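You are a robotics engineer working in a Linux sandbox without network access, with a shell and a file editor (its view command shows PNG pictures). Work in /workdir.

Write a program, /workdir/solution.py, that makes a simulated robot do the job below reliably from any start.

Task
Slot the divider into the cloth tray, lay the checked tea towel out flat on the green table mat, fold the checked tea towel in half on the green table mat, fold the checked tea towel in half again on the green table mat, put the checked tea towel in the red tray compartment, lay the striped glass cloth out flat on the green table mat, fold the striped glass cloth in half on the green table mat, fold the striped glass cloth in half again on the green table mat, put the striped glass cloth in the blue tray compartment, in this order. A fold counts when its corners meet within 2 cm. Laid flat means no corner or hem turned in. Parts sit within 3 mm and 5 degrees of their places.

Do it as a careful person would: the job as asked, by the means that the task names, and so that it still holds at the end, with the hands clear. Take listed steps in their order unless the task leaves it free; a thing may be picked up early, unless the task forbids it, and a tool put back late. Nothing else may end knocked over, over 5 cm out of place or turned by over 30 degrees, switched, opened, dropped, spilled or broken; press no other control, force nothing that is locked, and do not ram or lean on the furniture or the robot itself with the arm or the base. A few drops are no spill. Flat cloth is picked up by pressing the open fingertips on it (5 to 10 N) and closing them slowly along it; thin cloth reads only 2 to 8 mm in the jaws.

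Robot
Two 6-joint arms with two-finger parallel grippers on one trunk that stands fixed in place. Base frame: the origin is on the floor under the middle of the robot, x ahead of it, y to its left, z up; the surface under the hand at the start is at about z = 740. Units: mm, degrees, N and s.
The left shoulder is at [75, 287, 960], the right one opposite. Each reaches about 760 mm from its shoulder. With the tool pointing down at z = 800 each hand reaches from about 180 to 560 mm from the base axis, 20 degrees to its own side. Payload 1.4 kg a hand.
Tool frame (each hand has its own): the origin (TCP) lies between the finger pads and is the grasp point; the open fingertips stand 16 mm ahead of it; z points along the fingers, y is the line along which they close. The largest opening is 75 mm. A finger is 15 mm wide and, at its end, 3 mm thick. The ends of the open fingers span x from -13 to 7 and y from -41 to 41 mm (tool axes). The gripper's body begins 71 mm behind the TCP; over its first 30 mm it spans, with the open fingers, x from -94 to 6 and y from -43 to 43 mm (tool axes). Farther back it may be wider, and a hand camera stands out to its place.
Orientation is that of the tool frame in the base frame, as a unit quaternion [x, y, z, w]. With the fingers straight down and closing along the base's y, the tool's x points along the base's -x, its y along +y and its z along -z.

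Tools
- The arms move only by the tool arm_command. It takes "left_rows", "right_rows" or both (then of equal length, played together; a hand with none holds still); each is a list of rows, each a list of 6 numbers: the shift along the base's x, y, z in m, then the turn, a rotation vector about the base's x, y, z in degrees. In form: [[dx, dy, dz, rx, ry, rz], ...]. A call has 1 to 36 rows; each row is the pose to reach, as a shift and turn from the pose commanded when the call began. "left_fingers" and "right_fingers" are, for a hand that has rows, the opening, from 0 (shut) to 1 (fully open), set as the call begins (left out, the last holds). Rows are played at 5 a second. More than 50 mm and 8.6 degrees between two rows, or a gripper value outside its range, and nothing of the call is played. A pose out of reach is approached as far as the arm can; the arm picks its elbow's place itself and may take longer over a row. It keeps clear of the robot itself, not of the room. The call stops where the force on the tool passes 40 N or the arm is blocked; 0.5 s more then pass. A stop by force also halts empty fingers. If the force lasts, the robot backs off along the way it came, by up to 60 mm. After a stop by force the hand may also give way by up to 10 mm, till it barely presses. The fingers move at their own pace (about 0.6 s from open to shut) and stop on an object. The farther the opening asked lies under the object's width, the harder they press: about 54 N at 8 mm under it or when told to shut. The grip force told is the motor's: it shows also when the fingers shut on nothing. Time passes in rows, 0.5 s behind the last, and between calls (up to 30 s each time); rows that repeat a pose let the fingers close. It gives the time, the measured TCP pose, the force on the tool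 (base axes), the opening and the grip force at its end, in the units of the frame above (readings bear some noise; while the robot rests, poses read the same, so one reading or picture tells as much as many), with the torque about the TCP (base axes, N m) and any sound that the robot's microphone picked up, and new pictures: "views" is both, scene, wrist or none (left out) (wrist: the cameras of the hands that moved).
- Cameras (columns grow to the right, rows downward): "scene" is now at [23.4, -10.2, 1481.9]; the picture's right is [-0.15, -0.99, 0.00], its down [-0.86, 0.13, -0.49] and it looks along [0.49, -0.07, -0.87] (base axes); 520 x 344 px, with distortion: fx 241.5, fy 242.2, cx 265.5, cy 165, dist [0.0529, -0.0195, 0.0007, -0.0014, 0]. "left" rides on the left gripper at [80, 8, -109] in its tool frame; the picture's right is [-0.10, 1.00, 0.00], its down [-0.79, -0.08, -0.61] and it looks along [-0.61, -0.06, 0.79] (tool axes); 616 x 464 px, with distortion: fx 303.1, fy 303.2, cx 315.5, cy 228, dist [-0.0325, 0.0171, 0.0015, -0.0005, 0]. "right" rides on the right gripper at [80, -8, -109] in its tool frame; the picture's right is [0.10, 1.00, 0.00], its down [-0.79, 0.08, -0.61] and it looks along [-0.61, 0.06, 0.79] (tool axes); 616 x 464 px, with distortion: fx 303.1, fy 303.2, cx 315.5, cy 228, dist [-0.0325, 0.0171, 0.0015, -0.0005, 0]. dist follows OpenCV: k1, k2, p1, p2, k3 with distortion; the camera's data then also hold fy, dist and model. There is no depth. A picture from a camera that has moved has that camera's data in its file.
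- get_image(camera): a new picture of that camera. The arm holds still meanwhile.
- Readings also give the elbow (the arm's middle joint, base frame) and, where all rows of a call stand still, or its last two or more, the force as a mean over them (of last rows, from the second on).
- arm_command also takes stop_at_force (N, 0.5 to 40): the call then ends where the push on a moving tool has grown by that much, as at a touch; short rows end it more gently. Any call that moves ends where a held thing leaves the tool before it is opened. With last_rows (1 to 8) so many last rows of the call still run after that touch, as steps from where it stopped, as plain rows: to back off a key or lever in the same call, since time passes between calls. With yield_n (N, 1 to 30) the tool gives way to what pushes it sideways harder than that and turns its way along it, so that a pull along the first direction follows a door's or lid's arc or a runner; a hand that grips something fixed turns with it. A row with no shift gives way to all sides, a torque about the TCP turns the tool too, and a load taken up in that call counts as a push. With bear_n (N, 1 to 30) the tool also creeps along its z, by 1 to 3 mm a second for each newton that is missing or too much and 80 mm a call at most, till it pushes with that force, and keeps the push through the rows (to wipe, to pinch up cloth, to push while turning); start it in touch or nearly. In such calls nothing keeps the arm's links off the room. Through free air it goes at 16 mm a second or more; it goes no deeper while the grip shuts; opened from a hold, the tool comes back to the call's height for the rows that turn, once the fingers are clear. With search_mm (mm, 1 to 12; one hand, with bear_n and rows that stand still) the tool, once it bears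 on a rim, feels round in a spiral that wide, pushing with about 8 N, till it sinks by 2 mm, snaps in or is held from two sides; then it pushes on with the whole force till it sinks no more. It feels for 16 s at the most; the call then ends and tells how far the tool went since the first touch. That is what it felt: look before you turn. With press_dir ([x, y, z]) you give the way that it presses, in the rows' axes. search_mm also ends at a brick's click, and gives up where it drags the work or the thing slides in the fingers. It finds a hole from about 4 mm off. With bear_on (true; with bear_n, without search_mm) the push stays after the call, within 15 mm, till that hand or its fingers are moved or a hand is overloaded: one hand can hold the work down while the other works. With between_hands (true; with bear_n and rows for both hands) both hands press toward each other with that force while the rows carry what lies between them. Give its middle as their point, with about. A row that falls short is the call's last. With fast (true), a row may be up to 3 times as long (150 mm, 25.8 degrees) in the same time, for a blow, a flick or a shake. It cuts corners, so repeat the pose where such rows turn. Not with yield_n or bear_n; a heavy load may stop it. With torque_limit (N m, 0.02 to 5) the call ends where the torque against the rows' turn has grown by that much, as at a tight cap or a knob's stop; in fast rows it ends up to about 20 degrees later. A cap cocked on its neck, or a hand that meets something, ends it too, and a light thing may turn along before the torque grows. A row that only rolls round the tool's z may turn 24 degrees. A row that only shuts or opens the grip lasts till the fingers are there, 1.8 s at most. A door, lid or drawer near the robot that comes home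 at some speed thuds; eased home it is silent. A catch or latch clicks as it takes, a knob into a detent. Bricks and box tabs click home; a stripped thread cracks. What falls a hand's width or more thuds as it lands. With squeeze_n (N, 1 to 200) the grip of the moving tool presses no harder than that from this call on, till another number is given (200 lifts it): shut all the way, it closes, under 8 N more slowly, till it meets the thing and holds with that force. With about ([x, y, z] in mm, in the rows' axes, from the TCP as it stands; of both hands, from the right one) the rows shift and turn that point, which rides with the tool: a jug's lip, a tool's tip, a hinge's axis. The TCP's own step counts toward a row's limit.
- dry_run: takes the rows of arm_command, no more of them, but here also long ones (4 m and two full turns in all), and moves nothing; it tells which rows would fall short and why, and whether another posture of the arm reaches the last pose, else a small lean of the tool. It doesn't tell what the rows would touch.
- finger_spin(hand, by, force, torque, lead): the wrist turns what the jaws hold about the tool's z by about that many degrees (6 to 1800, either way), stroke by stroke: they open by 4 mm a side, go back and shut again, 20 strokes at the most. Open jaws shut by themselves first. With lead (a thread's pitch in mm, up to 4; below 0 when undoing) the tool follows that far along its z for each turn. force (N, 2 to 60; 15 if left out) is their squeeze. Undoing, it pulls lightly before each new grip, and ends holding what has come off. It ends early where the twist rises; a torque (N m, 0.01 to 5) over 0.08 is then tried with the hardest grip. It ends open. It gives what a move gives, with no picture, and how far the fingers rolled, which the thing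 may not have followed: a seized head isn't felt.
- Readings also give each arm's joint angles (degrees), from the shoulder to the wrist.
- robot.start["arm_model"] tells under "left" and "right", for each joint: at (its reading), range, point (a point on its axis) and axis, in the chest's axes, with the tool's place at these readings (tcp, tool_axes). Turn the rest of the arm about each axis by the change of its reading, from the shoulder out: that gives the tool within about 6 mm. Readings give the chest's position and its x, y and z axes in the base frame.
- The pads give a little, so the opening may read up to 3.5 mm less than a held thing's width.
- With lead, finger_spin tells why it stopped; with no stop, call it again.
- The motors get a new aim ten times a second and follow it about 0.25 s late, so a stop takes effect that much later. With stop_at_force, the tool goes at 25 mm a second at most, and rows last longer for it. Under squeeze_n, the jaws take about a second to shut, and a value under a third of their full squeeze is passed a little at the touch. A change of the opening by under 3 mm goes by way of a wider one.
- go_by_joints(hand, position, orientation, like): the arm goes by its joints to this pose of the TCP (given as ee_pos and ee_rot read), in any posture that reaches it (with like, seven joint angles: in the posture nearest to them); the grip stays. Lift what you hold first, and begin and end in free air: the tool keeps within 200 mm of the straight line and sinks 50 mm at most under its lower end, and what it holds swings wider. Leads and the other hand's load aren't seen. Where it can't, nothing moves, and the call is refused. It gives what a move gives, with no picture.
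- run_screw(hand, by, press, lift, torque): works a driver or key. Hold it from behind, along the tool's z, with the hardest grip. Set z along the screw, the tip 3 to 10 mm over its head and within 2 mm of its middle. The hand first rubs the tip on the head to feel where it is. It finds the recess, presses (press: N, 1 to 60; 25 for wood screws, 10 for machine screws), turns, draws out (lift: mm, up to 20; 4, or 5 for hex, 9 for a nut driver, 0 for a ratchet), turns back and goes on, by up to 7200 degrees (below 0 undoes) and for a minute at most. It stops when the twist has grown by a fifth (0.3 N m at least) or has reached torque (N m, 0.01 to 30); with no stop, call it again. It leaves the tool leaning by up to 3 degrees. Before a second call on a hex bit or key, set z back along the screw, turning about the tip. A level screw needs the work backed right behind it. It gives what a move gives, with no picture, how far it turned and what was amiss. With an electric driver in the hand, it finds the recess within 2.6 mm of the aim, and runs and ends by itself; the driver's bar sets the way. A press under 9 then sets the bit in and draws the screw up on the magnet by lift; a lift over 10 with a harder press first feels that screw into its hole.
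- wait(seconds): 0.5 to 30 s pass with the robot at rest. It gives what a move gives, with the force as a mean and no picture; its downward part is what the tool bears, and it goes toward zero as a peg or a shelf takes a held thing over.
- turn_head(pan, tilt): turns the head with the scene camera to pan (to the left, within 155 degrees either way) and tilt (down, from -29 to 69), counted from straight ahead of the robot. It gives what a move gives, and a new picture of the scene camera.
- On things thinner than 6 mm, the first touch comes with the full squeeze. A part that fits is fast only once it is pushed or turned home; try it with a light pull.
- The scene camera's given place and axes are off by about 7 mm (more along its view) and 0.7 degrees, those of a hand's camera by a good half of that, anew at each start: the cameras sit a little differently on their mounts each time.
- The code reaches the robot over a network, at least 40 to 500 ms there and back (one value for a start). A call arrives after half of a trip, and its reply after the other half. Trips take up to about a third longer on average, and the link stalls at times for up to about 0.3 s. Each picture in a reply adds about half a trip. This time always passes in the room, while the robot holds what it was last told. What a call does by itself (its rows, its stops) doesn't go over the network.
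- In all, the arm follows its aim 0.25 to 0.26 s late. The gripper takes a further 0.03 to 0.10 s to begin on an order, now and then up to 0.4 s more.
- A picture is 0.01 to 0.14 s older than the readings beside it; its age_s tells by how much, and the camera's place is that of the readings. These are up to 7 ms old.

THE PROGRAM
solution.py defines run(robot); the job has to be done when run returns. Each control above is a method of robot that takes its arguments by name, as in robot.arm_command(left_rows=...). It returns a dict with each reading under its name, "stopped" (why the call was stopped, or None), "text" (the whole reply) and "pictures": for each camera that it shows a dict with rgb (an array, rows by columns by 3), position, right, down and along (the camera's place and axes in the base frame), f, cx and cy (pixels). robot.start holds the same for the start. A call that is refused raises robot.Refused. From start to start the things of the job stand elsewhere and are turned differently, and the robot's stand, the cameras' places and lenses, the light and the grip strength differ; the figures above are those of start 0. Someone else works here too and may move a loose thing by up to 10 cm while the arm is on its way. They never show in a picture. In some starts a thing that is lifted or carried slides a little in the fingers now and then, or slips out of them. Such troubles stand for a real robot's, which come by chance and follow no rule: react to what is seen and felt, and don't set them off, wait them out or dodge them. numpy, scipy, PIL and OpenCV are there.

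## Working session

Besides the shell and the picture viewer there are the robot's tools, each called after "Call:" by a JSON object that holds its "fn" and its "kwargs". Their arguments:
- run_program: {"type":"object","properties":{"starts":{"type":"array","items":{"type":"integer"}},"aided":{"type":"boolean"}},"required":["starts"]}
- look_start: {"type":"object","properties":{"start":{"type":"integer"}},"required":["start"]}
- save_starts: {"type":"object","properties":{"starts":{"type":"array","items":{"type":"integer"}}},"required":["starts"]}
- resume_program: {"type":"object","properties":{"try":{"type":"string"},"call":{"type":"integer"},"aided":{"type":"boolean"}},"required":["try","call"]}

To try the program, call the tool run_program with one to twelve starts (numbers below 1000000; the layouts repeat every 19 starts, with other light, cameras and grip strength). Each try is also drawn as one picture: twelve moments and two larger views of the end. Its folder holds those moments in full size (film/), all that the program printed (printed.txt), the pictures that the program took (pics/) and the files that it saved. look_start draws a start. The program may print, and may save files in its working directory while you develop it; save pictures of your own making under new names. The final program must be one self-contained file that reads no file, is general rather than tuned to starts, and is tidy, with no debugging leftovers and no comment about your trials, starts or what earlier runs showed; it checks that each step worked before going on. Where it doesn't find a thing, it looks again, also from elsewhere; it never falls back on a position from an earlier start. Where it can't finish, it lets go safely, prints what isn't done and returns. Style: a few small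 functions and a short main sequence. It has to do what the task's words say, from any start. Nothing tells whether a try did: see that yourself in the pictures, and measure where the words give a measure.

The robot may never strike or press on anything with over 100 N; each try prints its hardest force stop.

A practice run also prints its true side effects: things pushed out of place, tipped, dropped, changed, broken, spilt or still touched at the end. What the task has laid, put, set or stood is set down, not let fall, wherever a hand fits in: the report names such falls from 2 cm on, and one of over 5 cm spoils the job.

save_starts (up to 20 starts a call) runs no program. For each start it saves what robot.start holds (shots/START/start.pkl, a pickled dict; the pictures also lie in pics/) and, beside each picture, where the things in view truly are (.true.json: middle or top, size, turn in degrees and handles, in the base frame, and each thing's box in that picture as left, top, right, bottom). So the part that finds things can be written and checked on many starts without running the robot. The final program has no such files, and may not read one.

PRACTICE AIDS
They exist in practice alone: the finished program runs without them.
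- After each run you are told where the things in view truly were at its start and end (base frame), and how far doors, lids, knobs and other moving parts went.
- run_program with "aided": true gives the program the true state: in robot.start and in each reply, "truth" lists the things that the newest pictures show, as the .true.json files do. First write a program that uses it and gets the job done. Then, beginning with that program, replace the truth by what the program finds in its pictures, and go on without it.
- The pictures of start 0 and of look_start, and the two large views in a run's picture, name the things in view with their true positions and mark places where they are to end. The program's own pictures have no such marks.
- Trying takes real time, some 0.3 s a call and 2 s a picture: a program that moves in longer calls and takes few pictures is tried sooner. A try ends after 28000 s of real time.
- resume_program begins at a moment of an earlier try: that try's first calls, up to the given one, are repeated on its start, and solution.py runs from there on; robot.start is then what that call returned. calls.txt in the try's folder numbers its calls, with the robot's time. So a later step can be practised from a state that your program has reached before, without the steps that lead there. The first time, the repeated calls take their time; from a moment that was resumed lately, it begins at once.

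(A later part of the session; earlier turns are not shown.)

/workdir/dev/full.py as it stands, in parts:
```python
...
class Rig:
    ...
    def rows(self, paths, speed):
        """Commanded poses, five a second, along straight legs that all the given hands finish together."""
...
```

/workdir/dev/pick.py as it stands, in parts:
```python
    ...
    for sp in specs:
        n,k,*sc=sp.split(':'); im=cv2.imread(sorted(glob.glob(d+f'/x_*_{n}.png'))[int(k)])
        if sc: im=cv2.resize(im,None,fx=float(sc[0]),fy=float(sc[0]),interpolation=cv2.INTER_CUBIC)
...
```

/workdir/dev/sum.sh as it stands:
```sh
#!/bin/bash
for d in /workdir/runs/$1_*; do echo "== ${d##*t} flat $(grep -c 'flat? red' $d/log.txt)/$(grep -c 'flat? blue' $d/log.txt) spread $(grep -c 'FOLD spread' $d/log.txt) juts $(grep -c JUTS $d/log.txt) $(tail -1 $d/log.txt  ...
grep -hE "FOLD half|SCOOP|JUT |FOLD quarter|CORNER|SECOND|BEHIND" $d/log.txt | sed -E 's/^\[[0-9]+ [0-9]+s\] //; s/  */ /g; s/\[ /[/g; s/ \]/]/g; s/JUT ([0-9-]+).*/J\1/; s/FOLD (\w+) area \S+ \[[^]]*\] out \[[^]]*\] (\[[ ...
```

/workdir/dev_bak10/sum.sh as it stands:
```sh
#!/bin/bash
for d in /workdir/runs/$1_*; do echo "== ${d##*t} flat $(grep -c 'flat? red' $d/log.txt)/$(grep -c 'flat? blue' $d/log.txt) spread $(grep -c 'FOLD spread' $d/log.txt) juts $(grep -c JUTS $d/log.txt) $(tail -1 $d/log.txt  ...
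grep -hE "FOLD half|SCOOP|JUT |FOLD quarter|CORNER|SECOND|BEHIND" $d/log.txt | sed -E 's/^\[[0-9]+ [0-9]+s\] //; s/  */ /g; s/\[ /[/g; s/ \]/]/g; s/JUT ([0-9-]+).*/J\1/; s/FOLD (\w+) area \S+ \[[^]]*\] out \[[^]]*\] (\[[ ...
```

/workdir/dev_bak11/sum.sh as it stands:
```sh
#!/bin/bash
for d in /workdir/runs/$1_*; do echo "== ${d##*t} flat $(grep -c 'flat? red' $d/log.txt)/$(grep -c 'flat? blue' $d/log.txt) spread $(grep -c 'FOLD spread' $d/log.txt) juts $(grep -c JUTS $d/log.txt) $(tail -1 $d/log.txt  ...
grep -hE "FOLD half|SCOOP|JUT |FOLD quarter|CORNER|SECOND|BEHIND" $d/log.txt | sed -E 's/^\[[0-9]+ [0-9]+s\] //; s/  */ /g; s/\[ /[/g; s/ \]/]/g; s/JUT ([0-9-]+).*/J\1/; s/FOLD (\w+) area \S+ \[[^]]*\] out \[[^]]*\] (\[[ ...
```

Call:
{"fn": "run_program", "kwargs": {"starts": [278,279,280,281,282,283,284,285,286,287,288,289]}}

```text
start 278: the program ran to its end; ended at 499 s after 292 calls; force stops 0; side effects: none; picture: runs/090_start278/film.png
truly, at the start (base frame, mm): cloth tray middle [505.0, -430.0, 760.0], turned -90.0 degrees; tray divider middle [456.0, -270.0, 766.0], turned 3.0 degrees; checked tea towel middle [607.0, 301.0, 754.0]; green table mat top [575.0, -30.0, 741.0], turned -90.0 degrees; red tray compartment top [603.0, -430.0, 746.0], turned -90.0 degrees; striped glass cloth middle [398.0, 305.0, 750.0]; blue tray compartment top [407.0, -430.0, 746.0], turned -90.0 degrees
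truly, at the end (base frame, mm): cloth tray middle [505.0, -430.0, 760.0], turned -90.0 degrees; tray divider middle [505.0, -429.0, 772.0], turned -90.0 degrees; checked tea towel middle [556.0, -124.0, 759.0]; green table mat top [575.0, -30.0, 741.0], turned -90.0 degrees; red tray compartment top [603.0, -430.0, 746.0], turned -90.0 degrees; striped glass cloth middle [396.0, 296.0, 750.0]; blue tray compartment top [407.0, -430.0, 746.0], turned -90.0 degrees; lemon curd jar middle [385.0, -660.0, 766.0], turned -90.0 degrees; plum jam jar middle [375.0, -755.0, 766.0], turned -90.0 degrees; shortbread box middle [505.0, -660.0, 756.0], turned 3.0 degrees; fudge box middle [490.0, -750.0, 755.0], turned -4.0 degrees
variant 2
draw_in: out of reach
draw_in: out of reach
draw_in: out of reach
Not done: the checked tea towel, the striped glass cloth (it cannot be taken up).

start 279: the program ran to its end; ended at 934 s after 537 calls; force stops 0; side effects: striped cloth is still touched; picture: runs/090_start279/film.png
truly, at the start (base frame, mm): cloth tray middle [534.0, -419.0, 760.0], turned -91.0 degrees; tray divider middle [475.0, -267.0, 766.0], turned 0.0 degrees; checked tea towel middle [607.0, 301.0, 754.0]; green table mat top [575.0, -30.0, 741.0], turned -90.0 degrees; red tray compartment top [632.0, -420.0, 746.0], turned -91.0 degrees; striped glass cloth middle [397.0, 305.0, 750.0]; blue tray compartment top [436.0, -418.0, 746.0], turned -91.0 degrees; lemon curd jar middle [385.0, -660.0, 766.0], turned -90.0 degrees; plum jam jar middle [375.0, -755.0, 766.0], turned -90.0 degrees; shortbread box middle [505.0, -660.0, 756.0], turned 3.0 degrees; fudge box middle [490.0, -750.0, 755.0], turned -4.0 degrees
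truly, at the end (base frame, mm): cloth tray middle [534.0, -419.0, 760.0], turned -91.0 degrees; tray divider middle [535.0, -418.0, 772.0], turned -91.0 degrees; checked tea towel middle [632.0, -433.0, 752.0]; green table mat top [575.0, -30.0, 741.0], turned -90.0 degrees; red tray compartment top [632.0, -420.0, 746.0], turned -91.0 degrees; striped glass cloth middle [454.0, 7.0, 747.0]; blue tray compartment top [436.0, -418.0, 746.0], turned -91.0 degrees
truly, parts that move: brown carton left top flap turns from 90 (shut) to 0 (open) degrees: 0 at the start, 0 to 0 on the way, 0 at the end
variant 0
insert_divider: the divider's end rests on the rim
fold_at_edge: a corner has slipped
draw_in: the fingers catch only some of the layers
fold_at_edge: a corner has slipped
fold_at_edge: a corner has slipped
draw_in: out of reach

start 280: the program ran to its end; ended at 724 s after 455 calls; force stops 0; side effects: none; picture: runs/090_start280/film.png
truly, at the start (base frame, mm): cloth tray middle [529.0, -422.0, 760.0], turned -92.0 degrees; tray divider middle [475.0, -267.0, 766.0], turned 0.0 degrees; checked tea towel middle [607.0, 301.0, 754.0]; green table mat top [575.0, -30.0, 741.0], turned -90.0 degrees; red tray compartment top [627.0, -425.0, 746.0], turned -92.0 degrees; striped glass cloth middle [398.0, 305.0, 750.0]; blue tray compartment top [431.0, -419.0, 746.0], turned -92.0 degrees; lemon curd jar middle [385.0, -660.0, 766.0], turned -90.0 degrees; plum jam jar middle [375.0, -755.0, 766.0], turned -90.0 degrees; shortbread box middle [505.0, -660.0, 756.0], turned 3.0 degrees; fudge box middle [490.0, -750.0, 755.0], turned -4.0 degrees
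truly, at the end (base frame, mm): cloth tray middle [529.0, -422.0, 760.0], turned -92.0 degrees; tray divider middle [529.0, -422.0, 772.0], turned -92.0 degrees; checked tea towel middle [625.0, -419.0, 753.0]; green table mat top [575.0, -30.0, 741.0], turned -90.0 degrees; red tray compartment top [627.0, -425.0, 746.0], turned -92.0 degrees; striped glass cloth middle [423.0, -423.0, 754.0]; blue tray compartment top [431.0, -419.0, 746.0], turned -92.0 degrees; lemon curd jar middle [385.0, -660.0, 766.0], turned -90.0 degrees; plum jam jar middle [375.0, -755.0, 766.0], turned -90.0 degrees; shortbread box middle [505.0, -660.0, 756.0], turned 3.0 degrees; fudge box middle [490.0, -750.0, 755.0], turned -4.0 degrees
truly, parts that move: brown carton left top flap turns from 90 (shut) to 0 (open) degrees: 0 at the start, 0 to 0 on the way, 0 at the end; brown carton left wall turns from 90 (shut) to 0 (open) degrees: 2 at the start, 2 to 2 on the way, 2 at the end; brown carton left bottom flap turns from 90 (shut) to 0 (open) degrees: 0 at the start, 0 to 0 on the way, 0 at the end
variant 1
fold_at_edge: a corner has slipped
fold_at_edge: a corner has slipped

start 281: the program ran to its end; ended at 743 s after 432 calls; force stops 0; side effects: none; picture: runs/090_start281/film.png
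truly, at the start (base frame, mm): cloth tray middle [518.0, -425.0, 760.0], turned -89.0 degrees; tray divider middle [455.0, -270.0, 766.0], turned 1.0 degrees; checked tea towel middle [607.0, 301.0, 754.0]; green table mat top [575.0, -30.0, 741.0], turned -90.0 degrees; red tray compartment top [616.0, -423.0, 746.0], turned -89.0 degrees; striped glass cloth middle [397.0, 305.0, 750.0]; blue tray compartment top [420.0, -427.0, 746.0], turned -89.0 degrees; lemon curd jar middle [385.0, -660.0, 766.0], turned -90.0 degrees; plum jam jar middle [375.0, -755.0, 766.0], turned -90.0 degrees; shortbread box middle [505.0, -660.0, 756.0], turned 3.0 degrees
truly, at the end (base frame, mm): cloth tray middle [518.0, -425.0, 760.0], turned -89.0 degrees; tray divider middle [518.0, -424.0, 772.0], turned -89.0 degrees; checked tea towel middle [627.0, -422.0, 753.0]; green table mat top [575.0, -30.0, 741.0], turned -90.0 degrees; red tray compartment top [616.0, -423.0, 746.0], turned -89.0 degrees; striped glass cloth middle [428.0, -159.0, 748.0]; blue tray compartment top [420.0, -427.0, 746.0], turned -89.0 degrees; lemon curd jar middle [385.0, -660.0, 766.0], turned -90.0 degrees; plum jam jar middle [375.0, -755.0, 766.0], turned -90.0 degrees; shortbread box middle [505.0, -660.0, 756.0], turned 3.0 degrees; fudge box middle [490.0, -750.0, 755.0], turned -4.0 degrees
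truly, parts that move: brown carton left top flap turns from 90 (shut) to 0 (open) degrees: 0 at the start, 0 to 0 on the way, 0 at the end; brown carton front top flap turns from 90 (shut) to 0 (open) degrees: 0 at the start, 0 to 0 on the way, 0 at the end
variant 2
draw_in: out of reach
draw_in: out of reach
draw_in: out of reach
Not done: the striped glass cloth (it cannot be taken up).

start 282: the program ran to its end; ended at 807 s after 446 calls; force stops 0; side effects: none; picture: runs/090_start282/film.png
truly, at the start (base frame, mm): cloth tray middle [505.0, -430.0, 760.0], turned -90.0 degrees; tray divider middle [450.0, -274.0, 766.0], turned 1.0 degrees; checked tea towel middle [607.0, 301.0, 754.0]; green table mat top [575.0, -30.0, 741.0], turned -90.0 degrees; red tray compartment top [603.0, -430.0, 746.0], turned -90.0 degrees; striped glass cloth middle [397.0, 305.0, 750.0]; blue tray compartment top [407.0, -430.0, 746.0], turned -90.0 degrees; lemon curd jar middle [385.0, -660.0, 766.0], turned -90.0 degrees; plum jam jar middle [375.0, -755.0, 766.0], turned -90.0 degrees; shortbread box middle [505.0, -660.0, 756.0], turned 3.0 degrees; fudge box middle [490.0, -750.0, 755.0], turned -4.0 degrees
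truly, at the end (base frame, mm): cloth tray middle [505.0, -430.0, 760.0], turned -90.0 degrees; tray divider middle [505.0, -429.0, 772.0], turned -90.0 degrees; checked tea towel middle [604.0, -421.0, 752.0]; green table mat top [575.0, -30.0, 741.0], turned -90.0 degrees; red tray compartment top [603.0, -430.0, 746.0], turned -90.0 degrees; striped glass cloth middle [404.0, -423.0, 753.0]; blue tray compartment top [407.0, -430.0, 746.0], turned -90.0 degrees; lemon curd jar middle [385.0, -660.0, 766.0], turned -90.0 degrees; plum jam jar middle [375.0, -755.0, 766.0], turned -90.0 degrees; shortbread box middle [505.0, -660.0, 756.0], turned 3.0 degrees; fudge box middle [490.0, -750.0, 755.0], turned -4.0 degrees
truly, parts that move: brown carton left top flap turns from 90 (shut) to 0 (open) degrees: 0 at the start, 0 to 0 on the way, 0 at the end; brown carton left wall turns from 90 (shut) to 0 (open) degrees: 2 at the start, 2 to 2 on the way, 2 at the end; brown carton front top flap turns from 90 (shut) to 0 (open) degrees: 0 at the start, 0 to 0 on the way, 0 at the end; brown carton left bottom flap turns from 90 (shut) to 0 (open) degrees: 0 at the start, 0 to 0 on the way, 0 at the end
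variant 1

start 283: the program ran to its end; ended at 678 s after 440 calls; force stops 0; side effects: none; picture: runs/090_start283/film.png
truly, at the start (base frame, mm): cloth tray middle [505.0, -430.0, 760.0], turned -90.0 degrees; tray divider middle [423.0, -267.0, 766.0], turned -1.0 degrees; checked tea towel middle [607.0, 301.0, 754.0]; green table mat top [575.0, -30.0, 741.0], turned -90.0 degrees; red tray compartment top [603.0, -430.0, 746.0], turned -90.0 degrees; striped glass cloth middle [398.0, 305.0, 750.0]; blue tray compartment top [407.0, -430.0, 746.0], turned -90.0 degrees
truly, at the end (base frame, mm): cloth tray middle [505.0, -430.0, 760.0], turned -90.0 degrees; tray divider middle [504.0, -429.0, 772.0], turned -90.0 degrees; checked tea towel middle [610.0, -435.0, 752.0]; green table mat top [575.0, -30.0, 741.0], turned -90.0 degrees; red tray compartment top [603.0, -430.0, 746.0], turned -90.0 degrees; striped glass cloth middle [406.0, -134.0, 748.0]; blue tray compartment top [407.0, -430.0, 746.0], turned -90.0 degrees; lemon curd jar middle [385.0, -660.0, 766.0], turned -90.0 degrees; plum jam jar middle [375.0, -755.0, 766.0], turned -90.0 degrees; shortbread box middle [505.0, -660.0, 756.0], turned 3.0 degrees; fudge box middle [490.0, -750.0, 755.0], turned -4.0 degrees
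truly, parts that move: brown carton left top flap turns from 90 (shut) to 0 (open) degrees: 0 at the start, 0 to 0 on the way, 0 at the end; brown carton left wall turns from 90 (shut) to 0 (open) degrees: 2 at the start, 2 to 2 on the way, 2 at the end; brown carton front top flap turns from 90 (shut) to 0 (open) degrees: 0 at the start, 0 to 0 on the way, 0 at the end
variant 2
draw_in: out of reach
draw_in: out of reach
draw_in: out of reach
Not done: the striped glass cloth (it cannot be taken up).

start 284: the program ran to its end; ended at 734 s after 424 calls; force stops 0; side effects: none; picture: runs/090_start284/film.png
truly, at the start (base frame, mm): cloth tray middle [505.0, -430.0, 760.0], turned -90.0 degrees; tray divider middle [538.0, -266.0, 766.0], turned -1.0 degrees; checked tea towel middle [607.0, 301.0, 754.0]; green table mat top [575.0, -30.0, 741.0], turned -90.0 degrees; red tray compartment top [603.0, -430.0, 746.0], turned -90.0 degrees; striped glass cloth middle [398.0, 305.0, 750.0]; blue tray compartment top [407.0, -430.0, 746.0], turned -90.0 degrees; lemon curd jar middle [385.0, -660.0, 766.0], turned -90.0 degrees; plum jam jar middle [375.0, -755.0, 766.0], turned -90.0 degrees; shortbread box middle [505.0, -660.0, 756.0], turned 3.0 degrees; fudge box middle [490.0, -750.0, 755.0], turned -4.0 degrees
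truly, at the end (base frame, mm): cloth tray middle [505.0, -430.0, 760.0], turned -90.0 degrees; tray divider middle [505.0, -429.0, 772.0], turned -90.0 degrees; checked tea towel middle [608.0, -433.0, 753.0]; green table mat top [575.0, -30.0, 741.0], turned -90.0 degrees; red tray compartment top [603.0, -430.0, 746.0], turned -90.0 degrees; striped glass cloth middle [404.0, -433.0, 753.0]; blue tray compartment top [407.0, -430.0, 746.0], turned -90.0 degrees; lemon curd jar middle [385.0, -660.0, 766.0], turned -90.0 degrees; plum jam jar middle [375.0, -755.0, 766.0], turned -90.0 degrees; shortbread box middle [505.0, -660.0, 756.0], turned 3.0 degrees; fudge box middle [490.0, -750.0, 755.0], turned -4.0 degrees
truly, parts that move: brown carton left top flap turns from 90 (shut) to 0 (open) degrees: 0 at the start, 0 to 0 on the way, 0 at the end; brown carton left wall turns from 90 (shut) to 0 (open) degrees: 2 at the start, 2 to 2 on the way, 2 at the end; brown carton left bottom flap turns from 90 (shut) to 0 (open) degrees: 0 at the start, 0 to 0 on the way, 0 at the end
variant 1

start 285: the program ran to its end; ended at 814 s after 524 calls; force stops 0; side effects: none; picture: runs/090_start285/film.png
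truly, at the start (base frame, mm): cloth tray middle [504.0, -421.0, 760.0], turned -90.0 degrees; tray divider middle [436.0, -261.0, 766.0], turned 0.0 degrees; checked tea towel middle [607.0, 301.0, 754.0]; green table mat top [575.0, -30.0, 741.0], turned -90.0 degrees; red tray compartment top [602.0, -421.0, 746.0], turned -90.0 degrees; striped glass cloth middle [398.0, 305.0, 750.0]; blue tray compartment top [406.0, -421.0, 746.0], turned -90.0 degrees; lemon curd jar middle [385.0, -660.0, 766.0], turned -90.0 degrees; plum jam jar middle [375.0, -755.0, 766.0], turned -90.0 degrees; shortbread box middle [505.0, -660.0, 756.0], turned 3.0 degrees; fudge box middle [490.0, -750.0, 755.0], turned -4.0 degrees
truly, at the end (base frame, mm): cloth tray middle [504.0, -421.0, 760.0], turned -90.0 degrees; tray divider middle [504.0, -421.0, 772.0], turned -90.0 degrees; checked tea towel middle [612.0, -423.0, 751.0]; green table mat top [575.0, -30.0, 741.0], turned -90.0 degrees; red tray compartment top [602.0, -421.0, 746.0], turned -90.0 degrees; striped glass cloth middle [408.0, -145.0, 747.0]; blue tray compartment top [406.0, -421.0, 746.0], turned -90.0 degrees; lemon curd jar middle [385.0, -660.0, 766.0], turned -90.0 degrees; plum jam jar middle [375.0, -755.0, 766.0], turned -90.0 degrees; shortbread box middle [505.0, -660.0, 756.0], turned 3.0 degrees; fudge box middle [490.0, -750.0, 755.0], turned -4.0 degrees
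truly, parts that move: brown carton left top flap turns from 90 (shut) to 0 (open) degrees: 0 at the start, 0 to 0 on the way, 0 at the end; brown carton left wall turns from 90 (shut) to 0 (open) degrees: 2 at the start, 2 to 2 on the way, 2 at the end
variant 0
insert_divider: the divider does not go down
insert_divider: stopped in row 6 (right hand): the held thing left the tool; the commanded pose is now the measured one
fold_at_edge: a corner has slipped
draw_in: out of reach
draw_in: out of reach
draw_in: out of reach
Not done: the striped glass cloth (it cannot be taken up).

start 286: the program ran to its end; ended at 725 s after 446 calls; force stops 0; side effects: none; picture: runs/090_start286/film.png
truly, at the start (base frame, mm): cloth tray middle [502.0, -422.0, 760.0], turned -91.0 degrees; tray divider middle [465.0, -266.0, 766.0], turned -3.0 degrees; checked tea towel middle [607.0, 301.0, 754.0]; green table mat top [575.0, -30.0, 741.0], turned -90.0 degrees; red tray compartment top [600.0, -423.0, 746.0], turned -91.0 degrees; striped glass cloth middle [398.0, 305.0, 750.0]; blue tray compartment top [404.0, -420.0, 746.0], turned -91.0 degrees; lemon curd jar middle [385.0, -660.0, 766.0], turned -90.0 degrees; plum jam jar middle [375.0, -755.0, 766.0], turned -90.0 degrees; shortbread box middle [505.0, -660.0, 756.0], turned 3.0 degrees; fudge box middle [490.0, -750.0, 755.0], turned -4.0 degrees
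truly, at the end (base frame, mm): cloth tray middle [502.0, -422.0, 760.0], turned -91.0 degrees; tray divider middle [502.0, -421.0, 772.0], turned -91.0 degrees; checked tea towel middle [607.0, -421.0, 752.0]; green table mat top [575.0, -30.0, 741.0], turned -90.0 degrees; red tray compartment top [600.0, -423.0, 746.0], turned -91.0 degrees; striped glass cloth middle [403.0, -420.0, 752.0]; blue tray compartment top [404.0, -420.0, 746.0], turned -91.0 degrees; lemon curd jar middle [385.0, -660.0, 766.0], turned -90.0 degrees; plum jam jar middle [375.0, -755.0, 766.0], turned -90.0 degrees; shortbread box middle [505.0, -660.0, 756.0], turned 3.0 degrees; fudge box middle [490.0, -750.0, 755.0], turned -4.0 degrees
truly, parts that move: brown carton left top flap turns from 90 (shut) to 0 (open) degrees: 0 at the start, 0 to 0 on the way, 0 at the end; brown carton left wall turns from 90 (shut) to 0 (open) degrees: 2 at the start, 2 to 2 on the way, 2 at the end; brown carton left bottom flap turns from 90 (shut) to 0 (open) degrees: 0 at the start, 0 to 0 on the way, 0 at the end
variant 1
insert_divider: the divider's end rests on the rim

start 287: the program ran to its end; ended at 891 s after 562 calls; force stops 0; side effects: striped cloth is still touched; picture: runs/090_start287/film.png
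truly, at the start (base frame, mm): cloth tray middle [505.0, -430.0, 760.0], turned -90.0 degrees; tray divider middle [456.0, -264.0, 766.0], turned 2.0 degrees; checked tea towel middle [607.0, 301.0, 754.0]; green table mat top [575.0, -30.0, 741.0], turned -90.0 degrees; red tray compartment top [603.0, -430.0, 746.0], turned -90.0 degrees; striped glass cloth middle [398.0, 305.0, 750.0]; blue tray compartment top [407.0, -430.0, 746.0], turned -90.0 degrees
truly, at the end (base frame, mm): cloth tray middle [505.0, -430.0, 760.0], turned -90.0 degrees; tray divider middle [505.0, -429.0, 772.0], turned -90.0 degrees; checked tea towel middle [602.0, -435.0, 752.0]; green table mat top [575.0, -30.0, 741.0], turned -90.0 degrees; striped glass cloth middle [394.0, -132.0, 747.0]; blue tray compartment top [407.0, -430.0, 746.0], turned -90.0 degrees
truly, parts that move: brown carton left top flap turns from 90 (shut) to 0 (open) degrees: 0 at the start, 0 to 0 on the way, 0 at the end; brown carton left wall turns from 90 (shut) to 0 (open) degrees: 2 at the start, 2 to 2 on the way, 2 at the end
variant 2
fold_at_edge: a corner has slipped
fold_at_edge: a corner has slipped
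draw_in: out of reach
draw_in: out of reach

start 288: the program ran to its end; ended at 773 s after 450 calls; force stops 0; side effects: none; picture: runs/090_start288/film.png
truly, at the start (base frame, mm): cloth tray middle [505.0, -430.0, 760.0], turned -90.0 degrees; tray divider middle [501.0, -266.0, 766.0], turned -2.0 degrees; checked tea towel middle [607.0, 301.0, 754.0]; green table mat top [575.0, -30.0, 741.0], turned -90.0 degrees; red tray compartment top [603.0, -430.0, 746.0], turned -90.0 degrees; striped glass cloth middle [398.0, 305.0, 750.0]; blue tray compartment top [407.0, -430.0, 746.0], turned -90.0 degrees; lemon curd jar middle [385.0, -660.0, 766.0], turned -90.0 degrees; plum jam jar middle [375.0, -755.0, 766.0], turned -90.0 degrees; shortbread box middle [505.0, -660.0, 756.0], turned 3.0 degrees
truly, at the end (base frame, mm): cloth tray middle [505.0, -430.0, 760.0], turned -90.0 degrees; tray divider middle [505.0, -429.0, 772.0], turned -90.0 degrees; checked tea towel middle [601.0, -435.0, 752.0]; green table mat top [575.0, -30.0, 741.0], turned -90.0 degrees; red tray compartment top [603.0, -430.0, 746.0], turned -90.0 degrees; striped glass cloth middle [395.0, -138.0, 747.0]; blue tray compartment top [407.0, -430.0, 746.0], turned -90.0 degrees; lemon curd jar middle [385.0, -660.0, 766.0], turned -90.0 degrees; plum jam jar middle [375.0, -755.0, 766.0], turned -90.0 degrees; shortbread box middle [505.0, -660.0, 756.0], turned 3.0 degrees; fudge box middle [490.0, -750.0, 755.0], turned -4.0 degrees
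truly, parts that move: brown carton left top flap turns from 90 (shut) to 0 (open) degrees: 0 at the start, 0 to 0 on the way, 0 at the end; brown carton left wall turns from 90 (shut) to 0 (open) degrees: 2 at the start, 2 to 2 on the way, 2 at the end
variant 0
draw_in: out of reach
draw_in: out of reach
draw_in: out of reach
Not done: the striped glass cloth (it cannot be taken up).

start 289: the program ran to its end; ended at 889 s after 443 calls; force stops 0; side effects: none; picture: runs/090_start289/film.png
truly, at the start (base frame, mm): cloth tray middle [499.0, -427.0, 760.0], turned -89.0 degrees; tray divider middle [570.0, -261.0, 766.0], turned -1.0 degrees; checked tea towel middle [607.0, 301.0, 754.0]; green table mat top [575.0, -30.0, 741.0], turned -90.0 degrees; red tray compartment top [597.0, -425.0, 746.0], turned -89.0 degrees; striped glass cloth middle [397.0, 305.0, 750.0]; blue tray compartment top [401.0, -428.0, 746.0], turned -89.0 degrees; lemon curd jar middle [385.0, -660.0, 766.0], turned -90.0 degrees; plum jam jar middle [375.0, -755.0, 766.0], turned -90.0 degrees; shortbread box middle [505.0, -660.0, 756.0], turned 3.0 degrees; fudge box middle [490.0, -750.0, 755.0], turned -4.0 degrees; brown carton left bottom flap middle [400.0, -905.0, 748.0], turned to 0.0 degrees (shut 90.0, open 0.0)
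truly, at the end (base frame, mm): cloth tray middle [499.0, -426.0, 760.0], turned -89.0 degrees; tray divider middle [499.0, -426.0, 772.0], turned -89.0 degrees; checked tea towel middle [479.0, -8.0, 744.0]; green table mat top [575.0, -30.0, 741.0], turned -90.0 degrees; red tray compartment top [597.0, -425.0, 746.0], turned -89.0 degrees; striped glass cloth middle [399.0, 298.0, 750.0]; blue tray compartment top [401.0, -428.0, 746.0], turned -89.0 degrees; lemon curd jar middle [385.0, -660.0, 766.0], turned -90.0 degrees; plum jam jar middle [375.0, -755.0, 766.0], turned -90.0 degrees; shortbread box middle [505.0, -660.0, 756.0], turned 3.0 degrees; fudge box middle [490.0, -750.0, 755.0], turned -4.0 degrees
truly, parts that move: brown carton left bottom flap turns from 90 (shut) to 0 (open) degrees: 0 at the start, 0 to 0 on the way, 0 at the end
variant 0
fold_at_edge: a corner has slipped
fold_at_edge: a corner has slipped
hang: stopped in row 11 (left hand): the arm was blocked (arm near the other arm); the commanded pose is now the measured one
turn_round: stopped in row 19 (left hand): the arm was blocked (arm near the other arm); the commanded pose is now the measured one
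hang: out of reach
smooth: out of reach
hang: out of reach
Not done: the checked tea towel, the striped glass cloth (it would not lie flat).
```

```bash
cd /workdir && dev/sum.sh 090 | grep -vE "MISHAP|TROUBLE|CRASH|TimeoutError" | cut -c1-330
```

```text
== 278 flat 5/0 spread 0 juts 4 [292 499s
J24 J21 [1.8, 1.7] C[-5 -2] C[10 5] half [288 198 305 204] 3 J25 J18 [2.8, 2.5] B0.0 C[11 -3] C[4 2] quarter [195 155 214 156] 3 

== 279 flat 4/3 spread 1 juts 19 
J24 J23 [2.0, 2.2] C[-10 -1] C[-0 11] half [299 198 309 202] 2 J26 J22 [1.6, 2.5] J27 J22 [1.9, 2.3] B0.05 C[-10 -8] C[-13 20] quarter [187 161 198 147] 6 
J21 J20 [1.5, 1.9] C[4 -7] C[-8 -0] half [290 137 283 140] -2 J26 J20 [0.0, 1.8] J26 J21 [0.1, 1.8] J26 J19 [2.8, 2.1] B0.0 C[-9 2] C[-10 12] quarter [129 147 153 136] 5 

== 280 flat 4/3 spread 0 juts 16 [455 724s
J18 J22 [1.1, 2.3] C[17 -30] C[8 -16] half [290 208 309 205] -3 J20 J21 [1.9, 2.2] B0.14 J24 J23 [2.1, 2.4] B0.26 J25 J23 [2.1, 2.8] B0.0 C[7 -7] C[-1 7] quarter [205 136 203 149] 4 
J23 J22 [1.7, 1.8] C[19 -17] C[-11 -6] half [278 138 285 142] -6 J21 J19 [1.9, 2.4] B0.0 C[-10 -6] C[-0 -4] quarter [146 137 145 147] 1 

== 281 flat 5/3 spread 1 juts 8 [432 743s
J22 J18 [1.8, 1.5] C[11 -10] C[8 -6] half [295 194 301 201] 0 J21 J18 [2.7, 2.5] B0.0 C[10 -6] C[-2 1] quarter [200 149 215 155] 0 
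J22 J23 [1.7, 2.0] C[8 -6] C[5 -0] half [284 138 278 136] 1 J22 J21 [2.3, 2.8] B0.0 C[3 -4] C[4 9] quarter [137 124 144 144] 6 

== 282 flat 7/4 spread 1 juts 12 [446 807s
J23 J19 [2.6, 1.4] C[-13 17] C[3 32] half [274 209 309 212] 4 J26 J23 [2.2, 2.6] B0.0 C[6 -8] C[-2 9] quarter [219 143 196 146] 4 
J21 J21 [1.8, 1.7] C[0 2] C[-0 1] half [277 134 286 133] 1 J26 J18 [2.8, 2.2] B0.0 C[10 -1] C[-1 10] quarter [140 128 144 134] 2 

== 283 flat 5/3 spread 0 juts 10 [440 678s
J20 J20 [1.5, 1.8] C[18 -6] C[22 5] half [304 196 302 205] 3 J26 J24 [2.4, 2.5] B0.0 C[2 -3] C[3 8] quarter [185 147 218 160] 3 
J21 J21 [1.5, 1.8] C[9 -6] C[9 5] half [264 135 292 142] 0 J23 J24 [2.5, 2.4] B0.0 C[-1 -1] C[2 8] quarter [145 129 149 138] 3 

== 284 flat 6/3 spread 1 juts 10 [424 734s
J16 J19 [1.7, 1.9] C[12 -8] C[14 0] half [292 197 310 204] 1 J23 J22 [2.2, 2.5] B0.0 C[7 -7] C[-8 5] quarter [193 146 204 152] -0 
J19 J18 [1.6, 1.9] C[10 -3] C[5 -2] half [270 138 278 134] -0 J23 J24 [1.8, 2.3] B0.0 C[-18 -2] C[-4 9] quarter [128 149 152 151] 5 

== 285 flat 4/3 spread 1 juts 14 [524 814s
J22 J20 [2.0, 1.6] C[7 -2] C[9 7] half [300 202 305 208] 2 J22 J24 [2.0, 2.3] B0.0 C[-2 -8] C[13 10] quarter [194 156 211 162] 2 
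J21 J23 [1.9, 2.0] C[13 -10] C[-0 5] half [274 144 276 146] -3 J26 J20 [0.0, 2.5] J18 J23 [2.5, 2.1] B0.0 C[-2 -1] C[9 17] quarter [154 133 153 152] 6 

== 286 flat 4/3 spread 1 juts 14 [446 725s
J20 J19 [1.7, 1.6] C[15 -10] C[8 -1] half [288 196 307 202] 1 J27 J17 [2.7, 2.7] B0.0 C[17 -10] C[5 6] quarter [200 154 206 153] 0 
J20 J18 [1.8, 1.6] C[10 -2] C[9 6] half [274 138 278 140] -0 J25 J25 [2.4, 2.5] B0.0 C[7 -5] C[10 9] quarter [132 144 155 156] 1 

== 287 flat 9/3 spread 1 juts 19 
J18 J22 [1.5, 1.9] C[16 -15] C[17 -8] half [299 204 305 208] -1 J26 J23 [2.8, 2.1] B0.0 C[1 -13] C[-8 -14] quarter [194 150 202 162] -0 
J19 J21 [1.5, 1.7] C[16 -14] C[-14 -7] half [289 141 286 137] -4 J19 J20 [1.3, 0.0] J27 J19 [2.4, 0.0] J25 J24 [2.4, 2.4] B0.0 C[-6 -2] C[-11 10] quarter [152 138 150 123] -3 

== 288 flat 5/4 spread 0 juts 10 [450 773s
J21 J21 [1.7, 1.6] C[-2 4] C[14 14] half [305 196 301 212] 3 J25 J20 [3.0, 2.6] B0.0 C[-0 2] C[6 7] quarter [203 150 199 155] 3 
J22 J18 [2.0, 1.6] C[17 -0] C[9 9] half [279 141 276 136] 0 J26 J20 [2.5, 2.4] B0.0 C[2 -4] C[4 2] quarter [141 134 148 148] 0 

== 289 flat 27/0 spread 1 juts 9 [443 889s
J20 J20 [1.8, 1.8] C[6 0] C[26 6] half [282 198 294 203] 4 J26 J19 [1.5, 1.5] J24 J21 [1.5, 2.5] 
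```

```bash
cd /workdir && python3 dev/sheet.py 090 hcl:0:.9 hcr:0:.9 corner:0:.9 pcorner:0:.9 hcl:1:.9 hcr:1:.9 corner:1:.9 pcorner:1:.9
```

```text
(no output)
```

View /workdir/v.png

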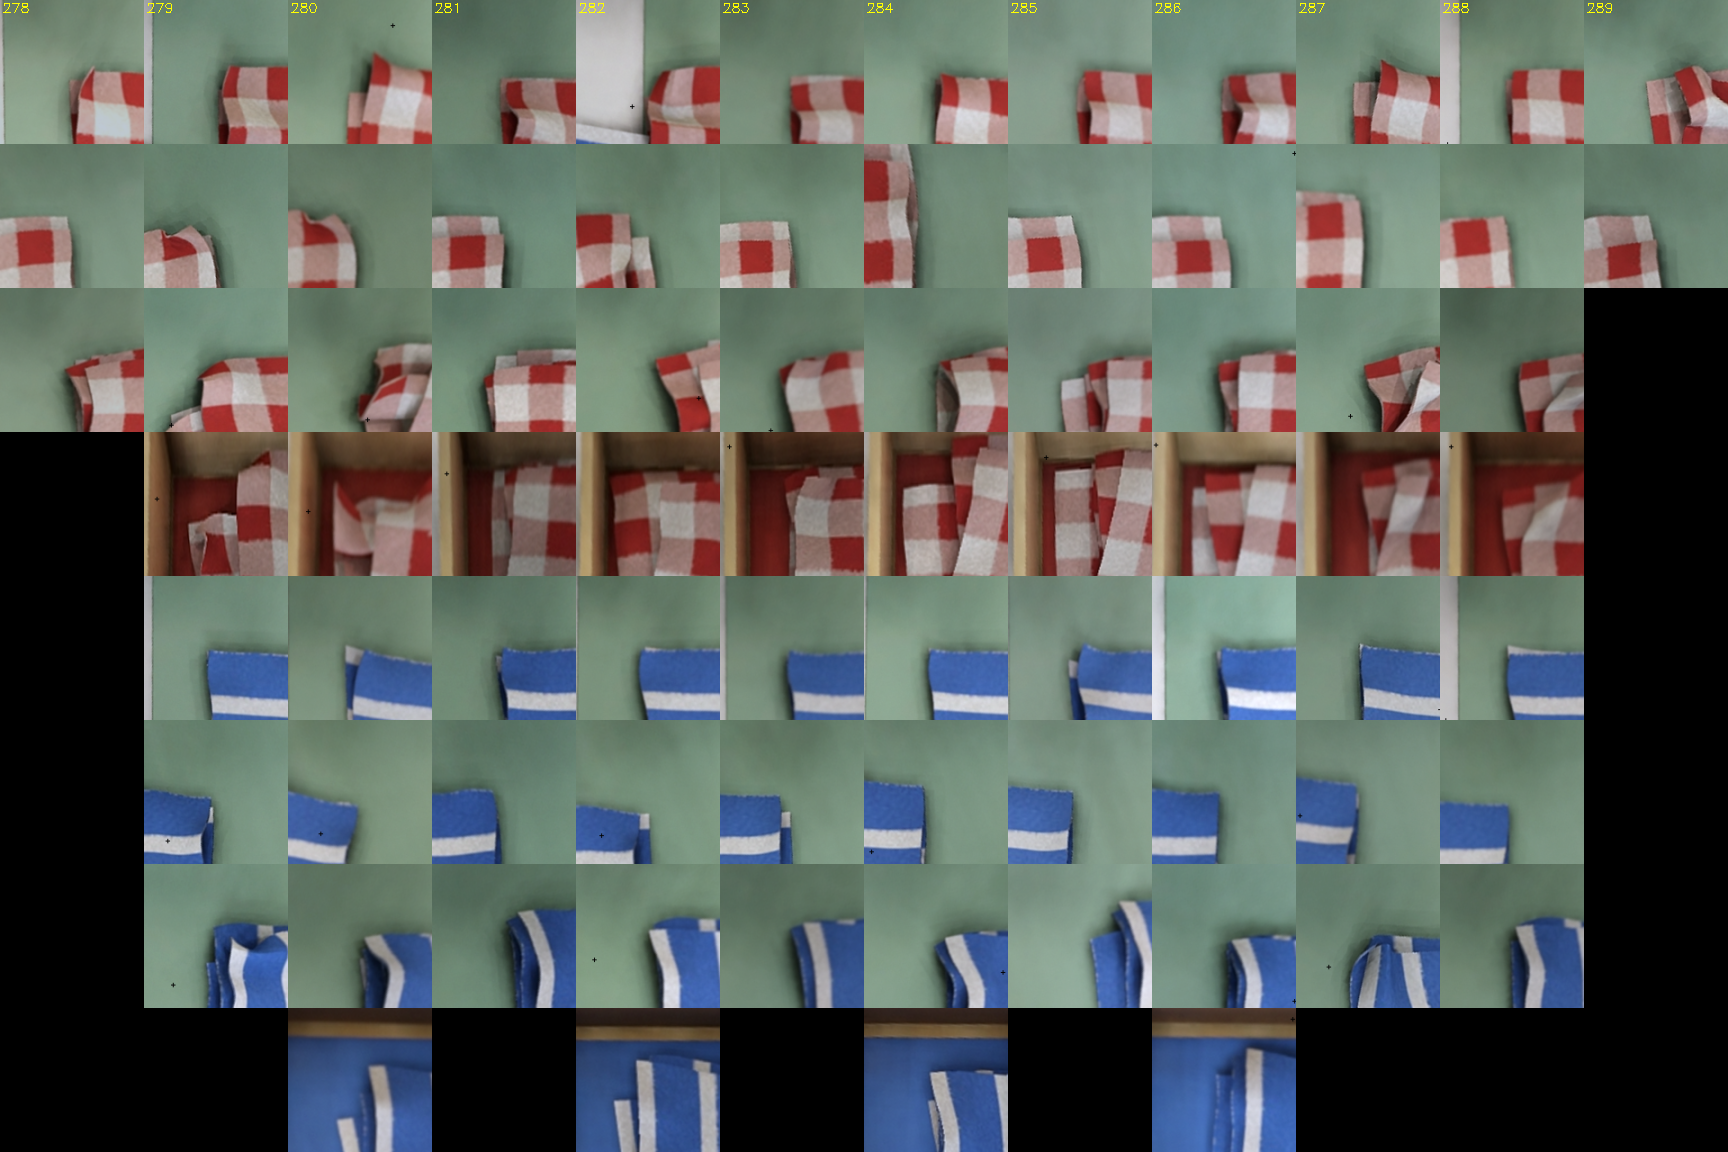

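```bash
cd /workdir && grep -h -B1 "MISHAP draw_in out" runs/090_*/log.txt | grep '!' | sed -E 's/.*\(row [0-9]+: //; s/;.*//' | sort | uniq -c; python3 - <<'E'
import glob,cv2,numpy as np
ims=[]
for s,k in ((281,0),(283,0),(284,0),(285,0),(286,0),(288,0),(280,1),(282,1),(284,1),(286,1)):
    f=sorted(glob.glob(f'runs/090_start{s}/x_*_side.png'))[k]; im=cv2.imread(f); cv2.putText(im,str(s),(2,12),0,.45,(0,255,255),1); ims.append(im)
cv2.imwrite('v.png',np.vstack([np.hstack(ims[i:i+2]) for i in range(0,10,2)]))
E
```

```text
     18 the arm would meet the other arm
```

View /workdir/v.png

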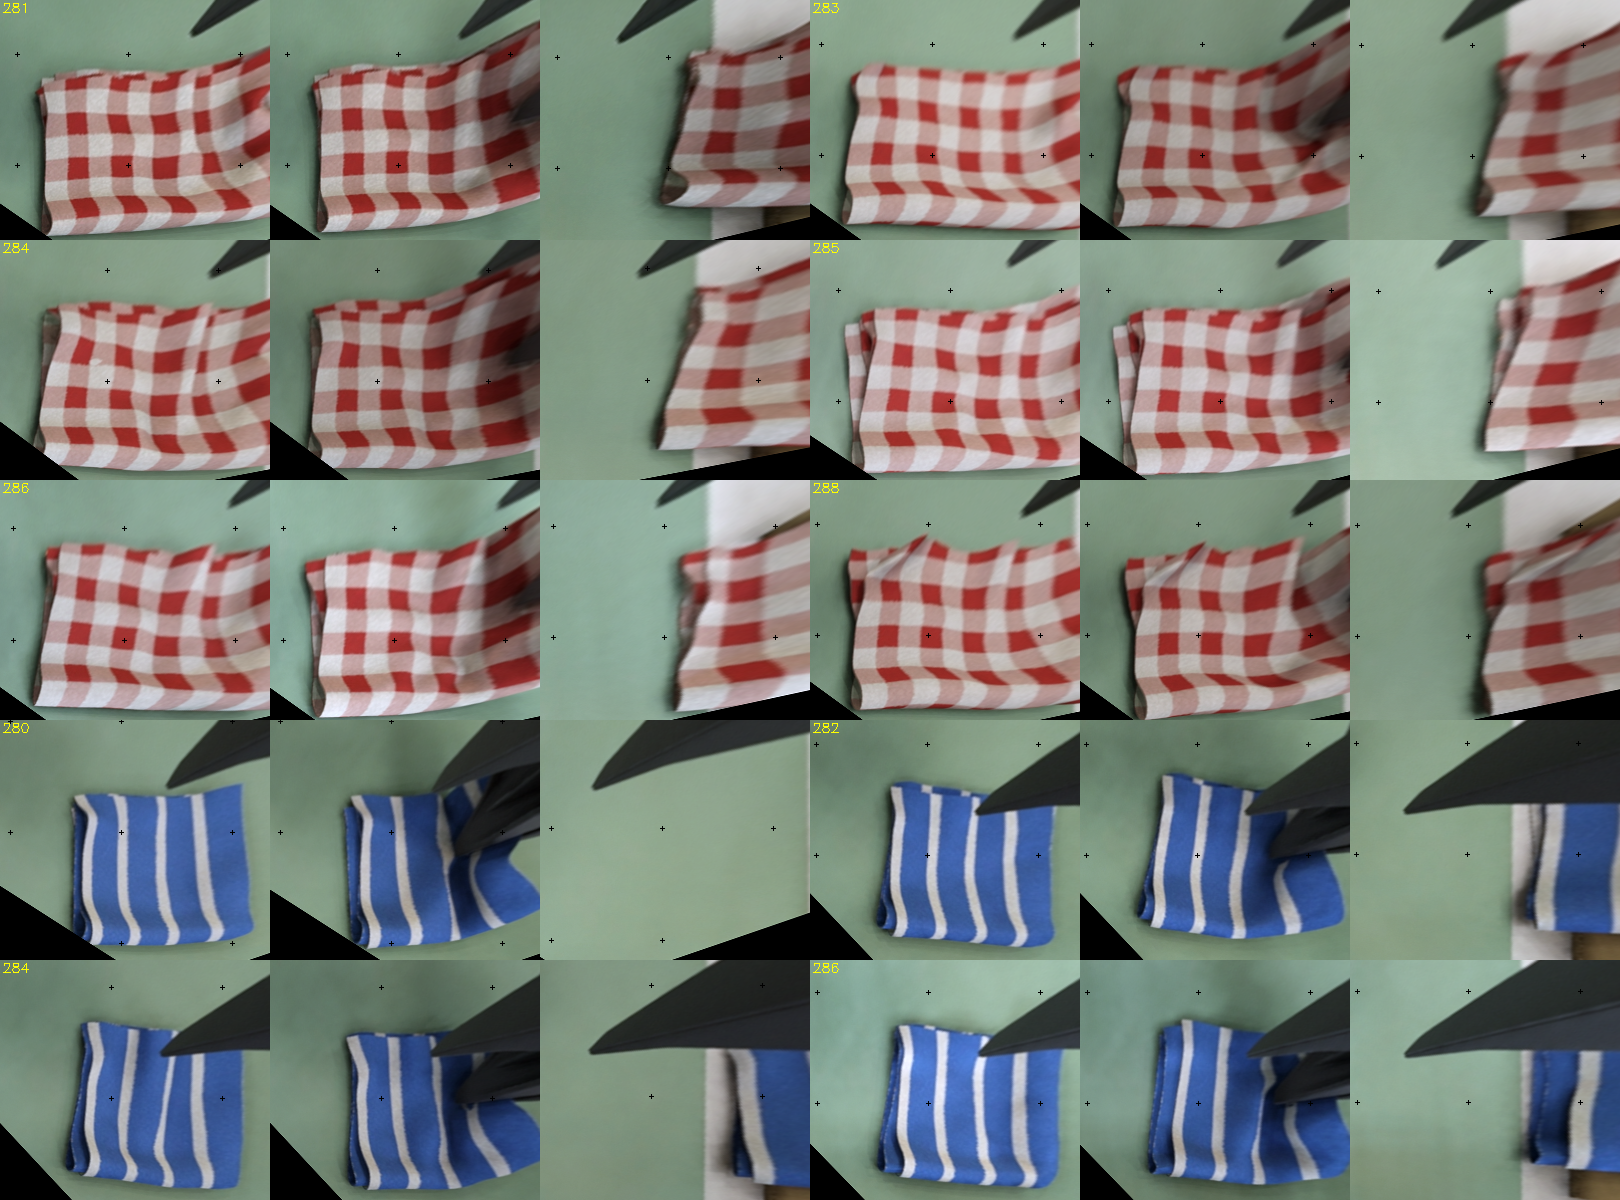

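```bash
cd /workdir && cat > dev/second.py <<'E'
import glob,cv2,numpy as np,sys
# second.py RUN name K starts: target L,R | landed | overview | corner of the K-th 'name' fold
run,name,K=sys.argv[1],sys.argv[2],int(sys.argv[3]); num=lambda f:int(f.split('/')[-1].split('_')[1]); rows=[]; H=170
for s in sys.argv[4:]:
    d=f'/workdir/runs/{run}_start{s}/'; G=lambda n:sorted(glob.glob(d+f'x_*_{n}.png'),key=num)
    q=G(name)[K]; n=num(q); B=lambda nm:[f for f in G(nm) if num(f)<n]
    ims=[cv2.imread(B('top')[-2])[70:,90:330]]+[cv2.imread(f)[:,20:-20] for f in B('target')[-2:]]+[cv2.imread(B('landed')[-1])[:,30:-30],cv2.imread(q)[20:-20,10:-10]]
    im=np.hstack([cv2.resize(i,None,fx=H/len(i),fy=H/len(i),interpolation=cv2.INTER_AREA)[:H] for i in ims]); cv2.putText(im,s,(2,12),0,.45,(0,255,255),1); rows.append(im)
w=max(r.shape[1] for r in rows); rows=[np.pad(r,((0,0),(0,w-r.shape[1]),(0,0))) for r in rows]
if len(rows)%2: rows.append(rows[0]*0)
cv2.imwrite('/workdir/v.png',np.vstack([np.hstack(rows[i:i+2]) for i in range(0,len(rows),2)]))
E
python3 dev/second.py 090 quarter 1 279 280 281 282 283 284 285 286 287 288
```

```text
(no output)
```

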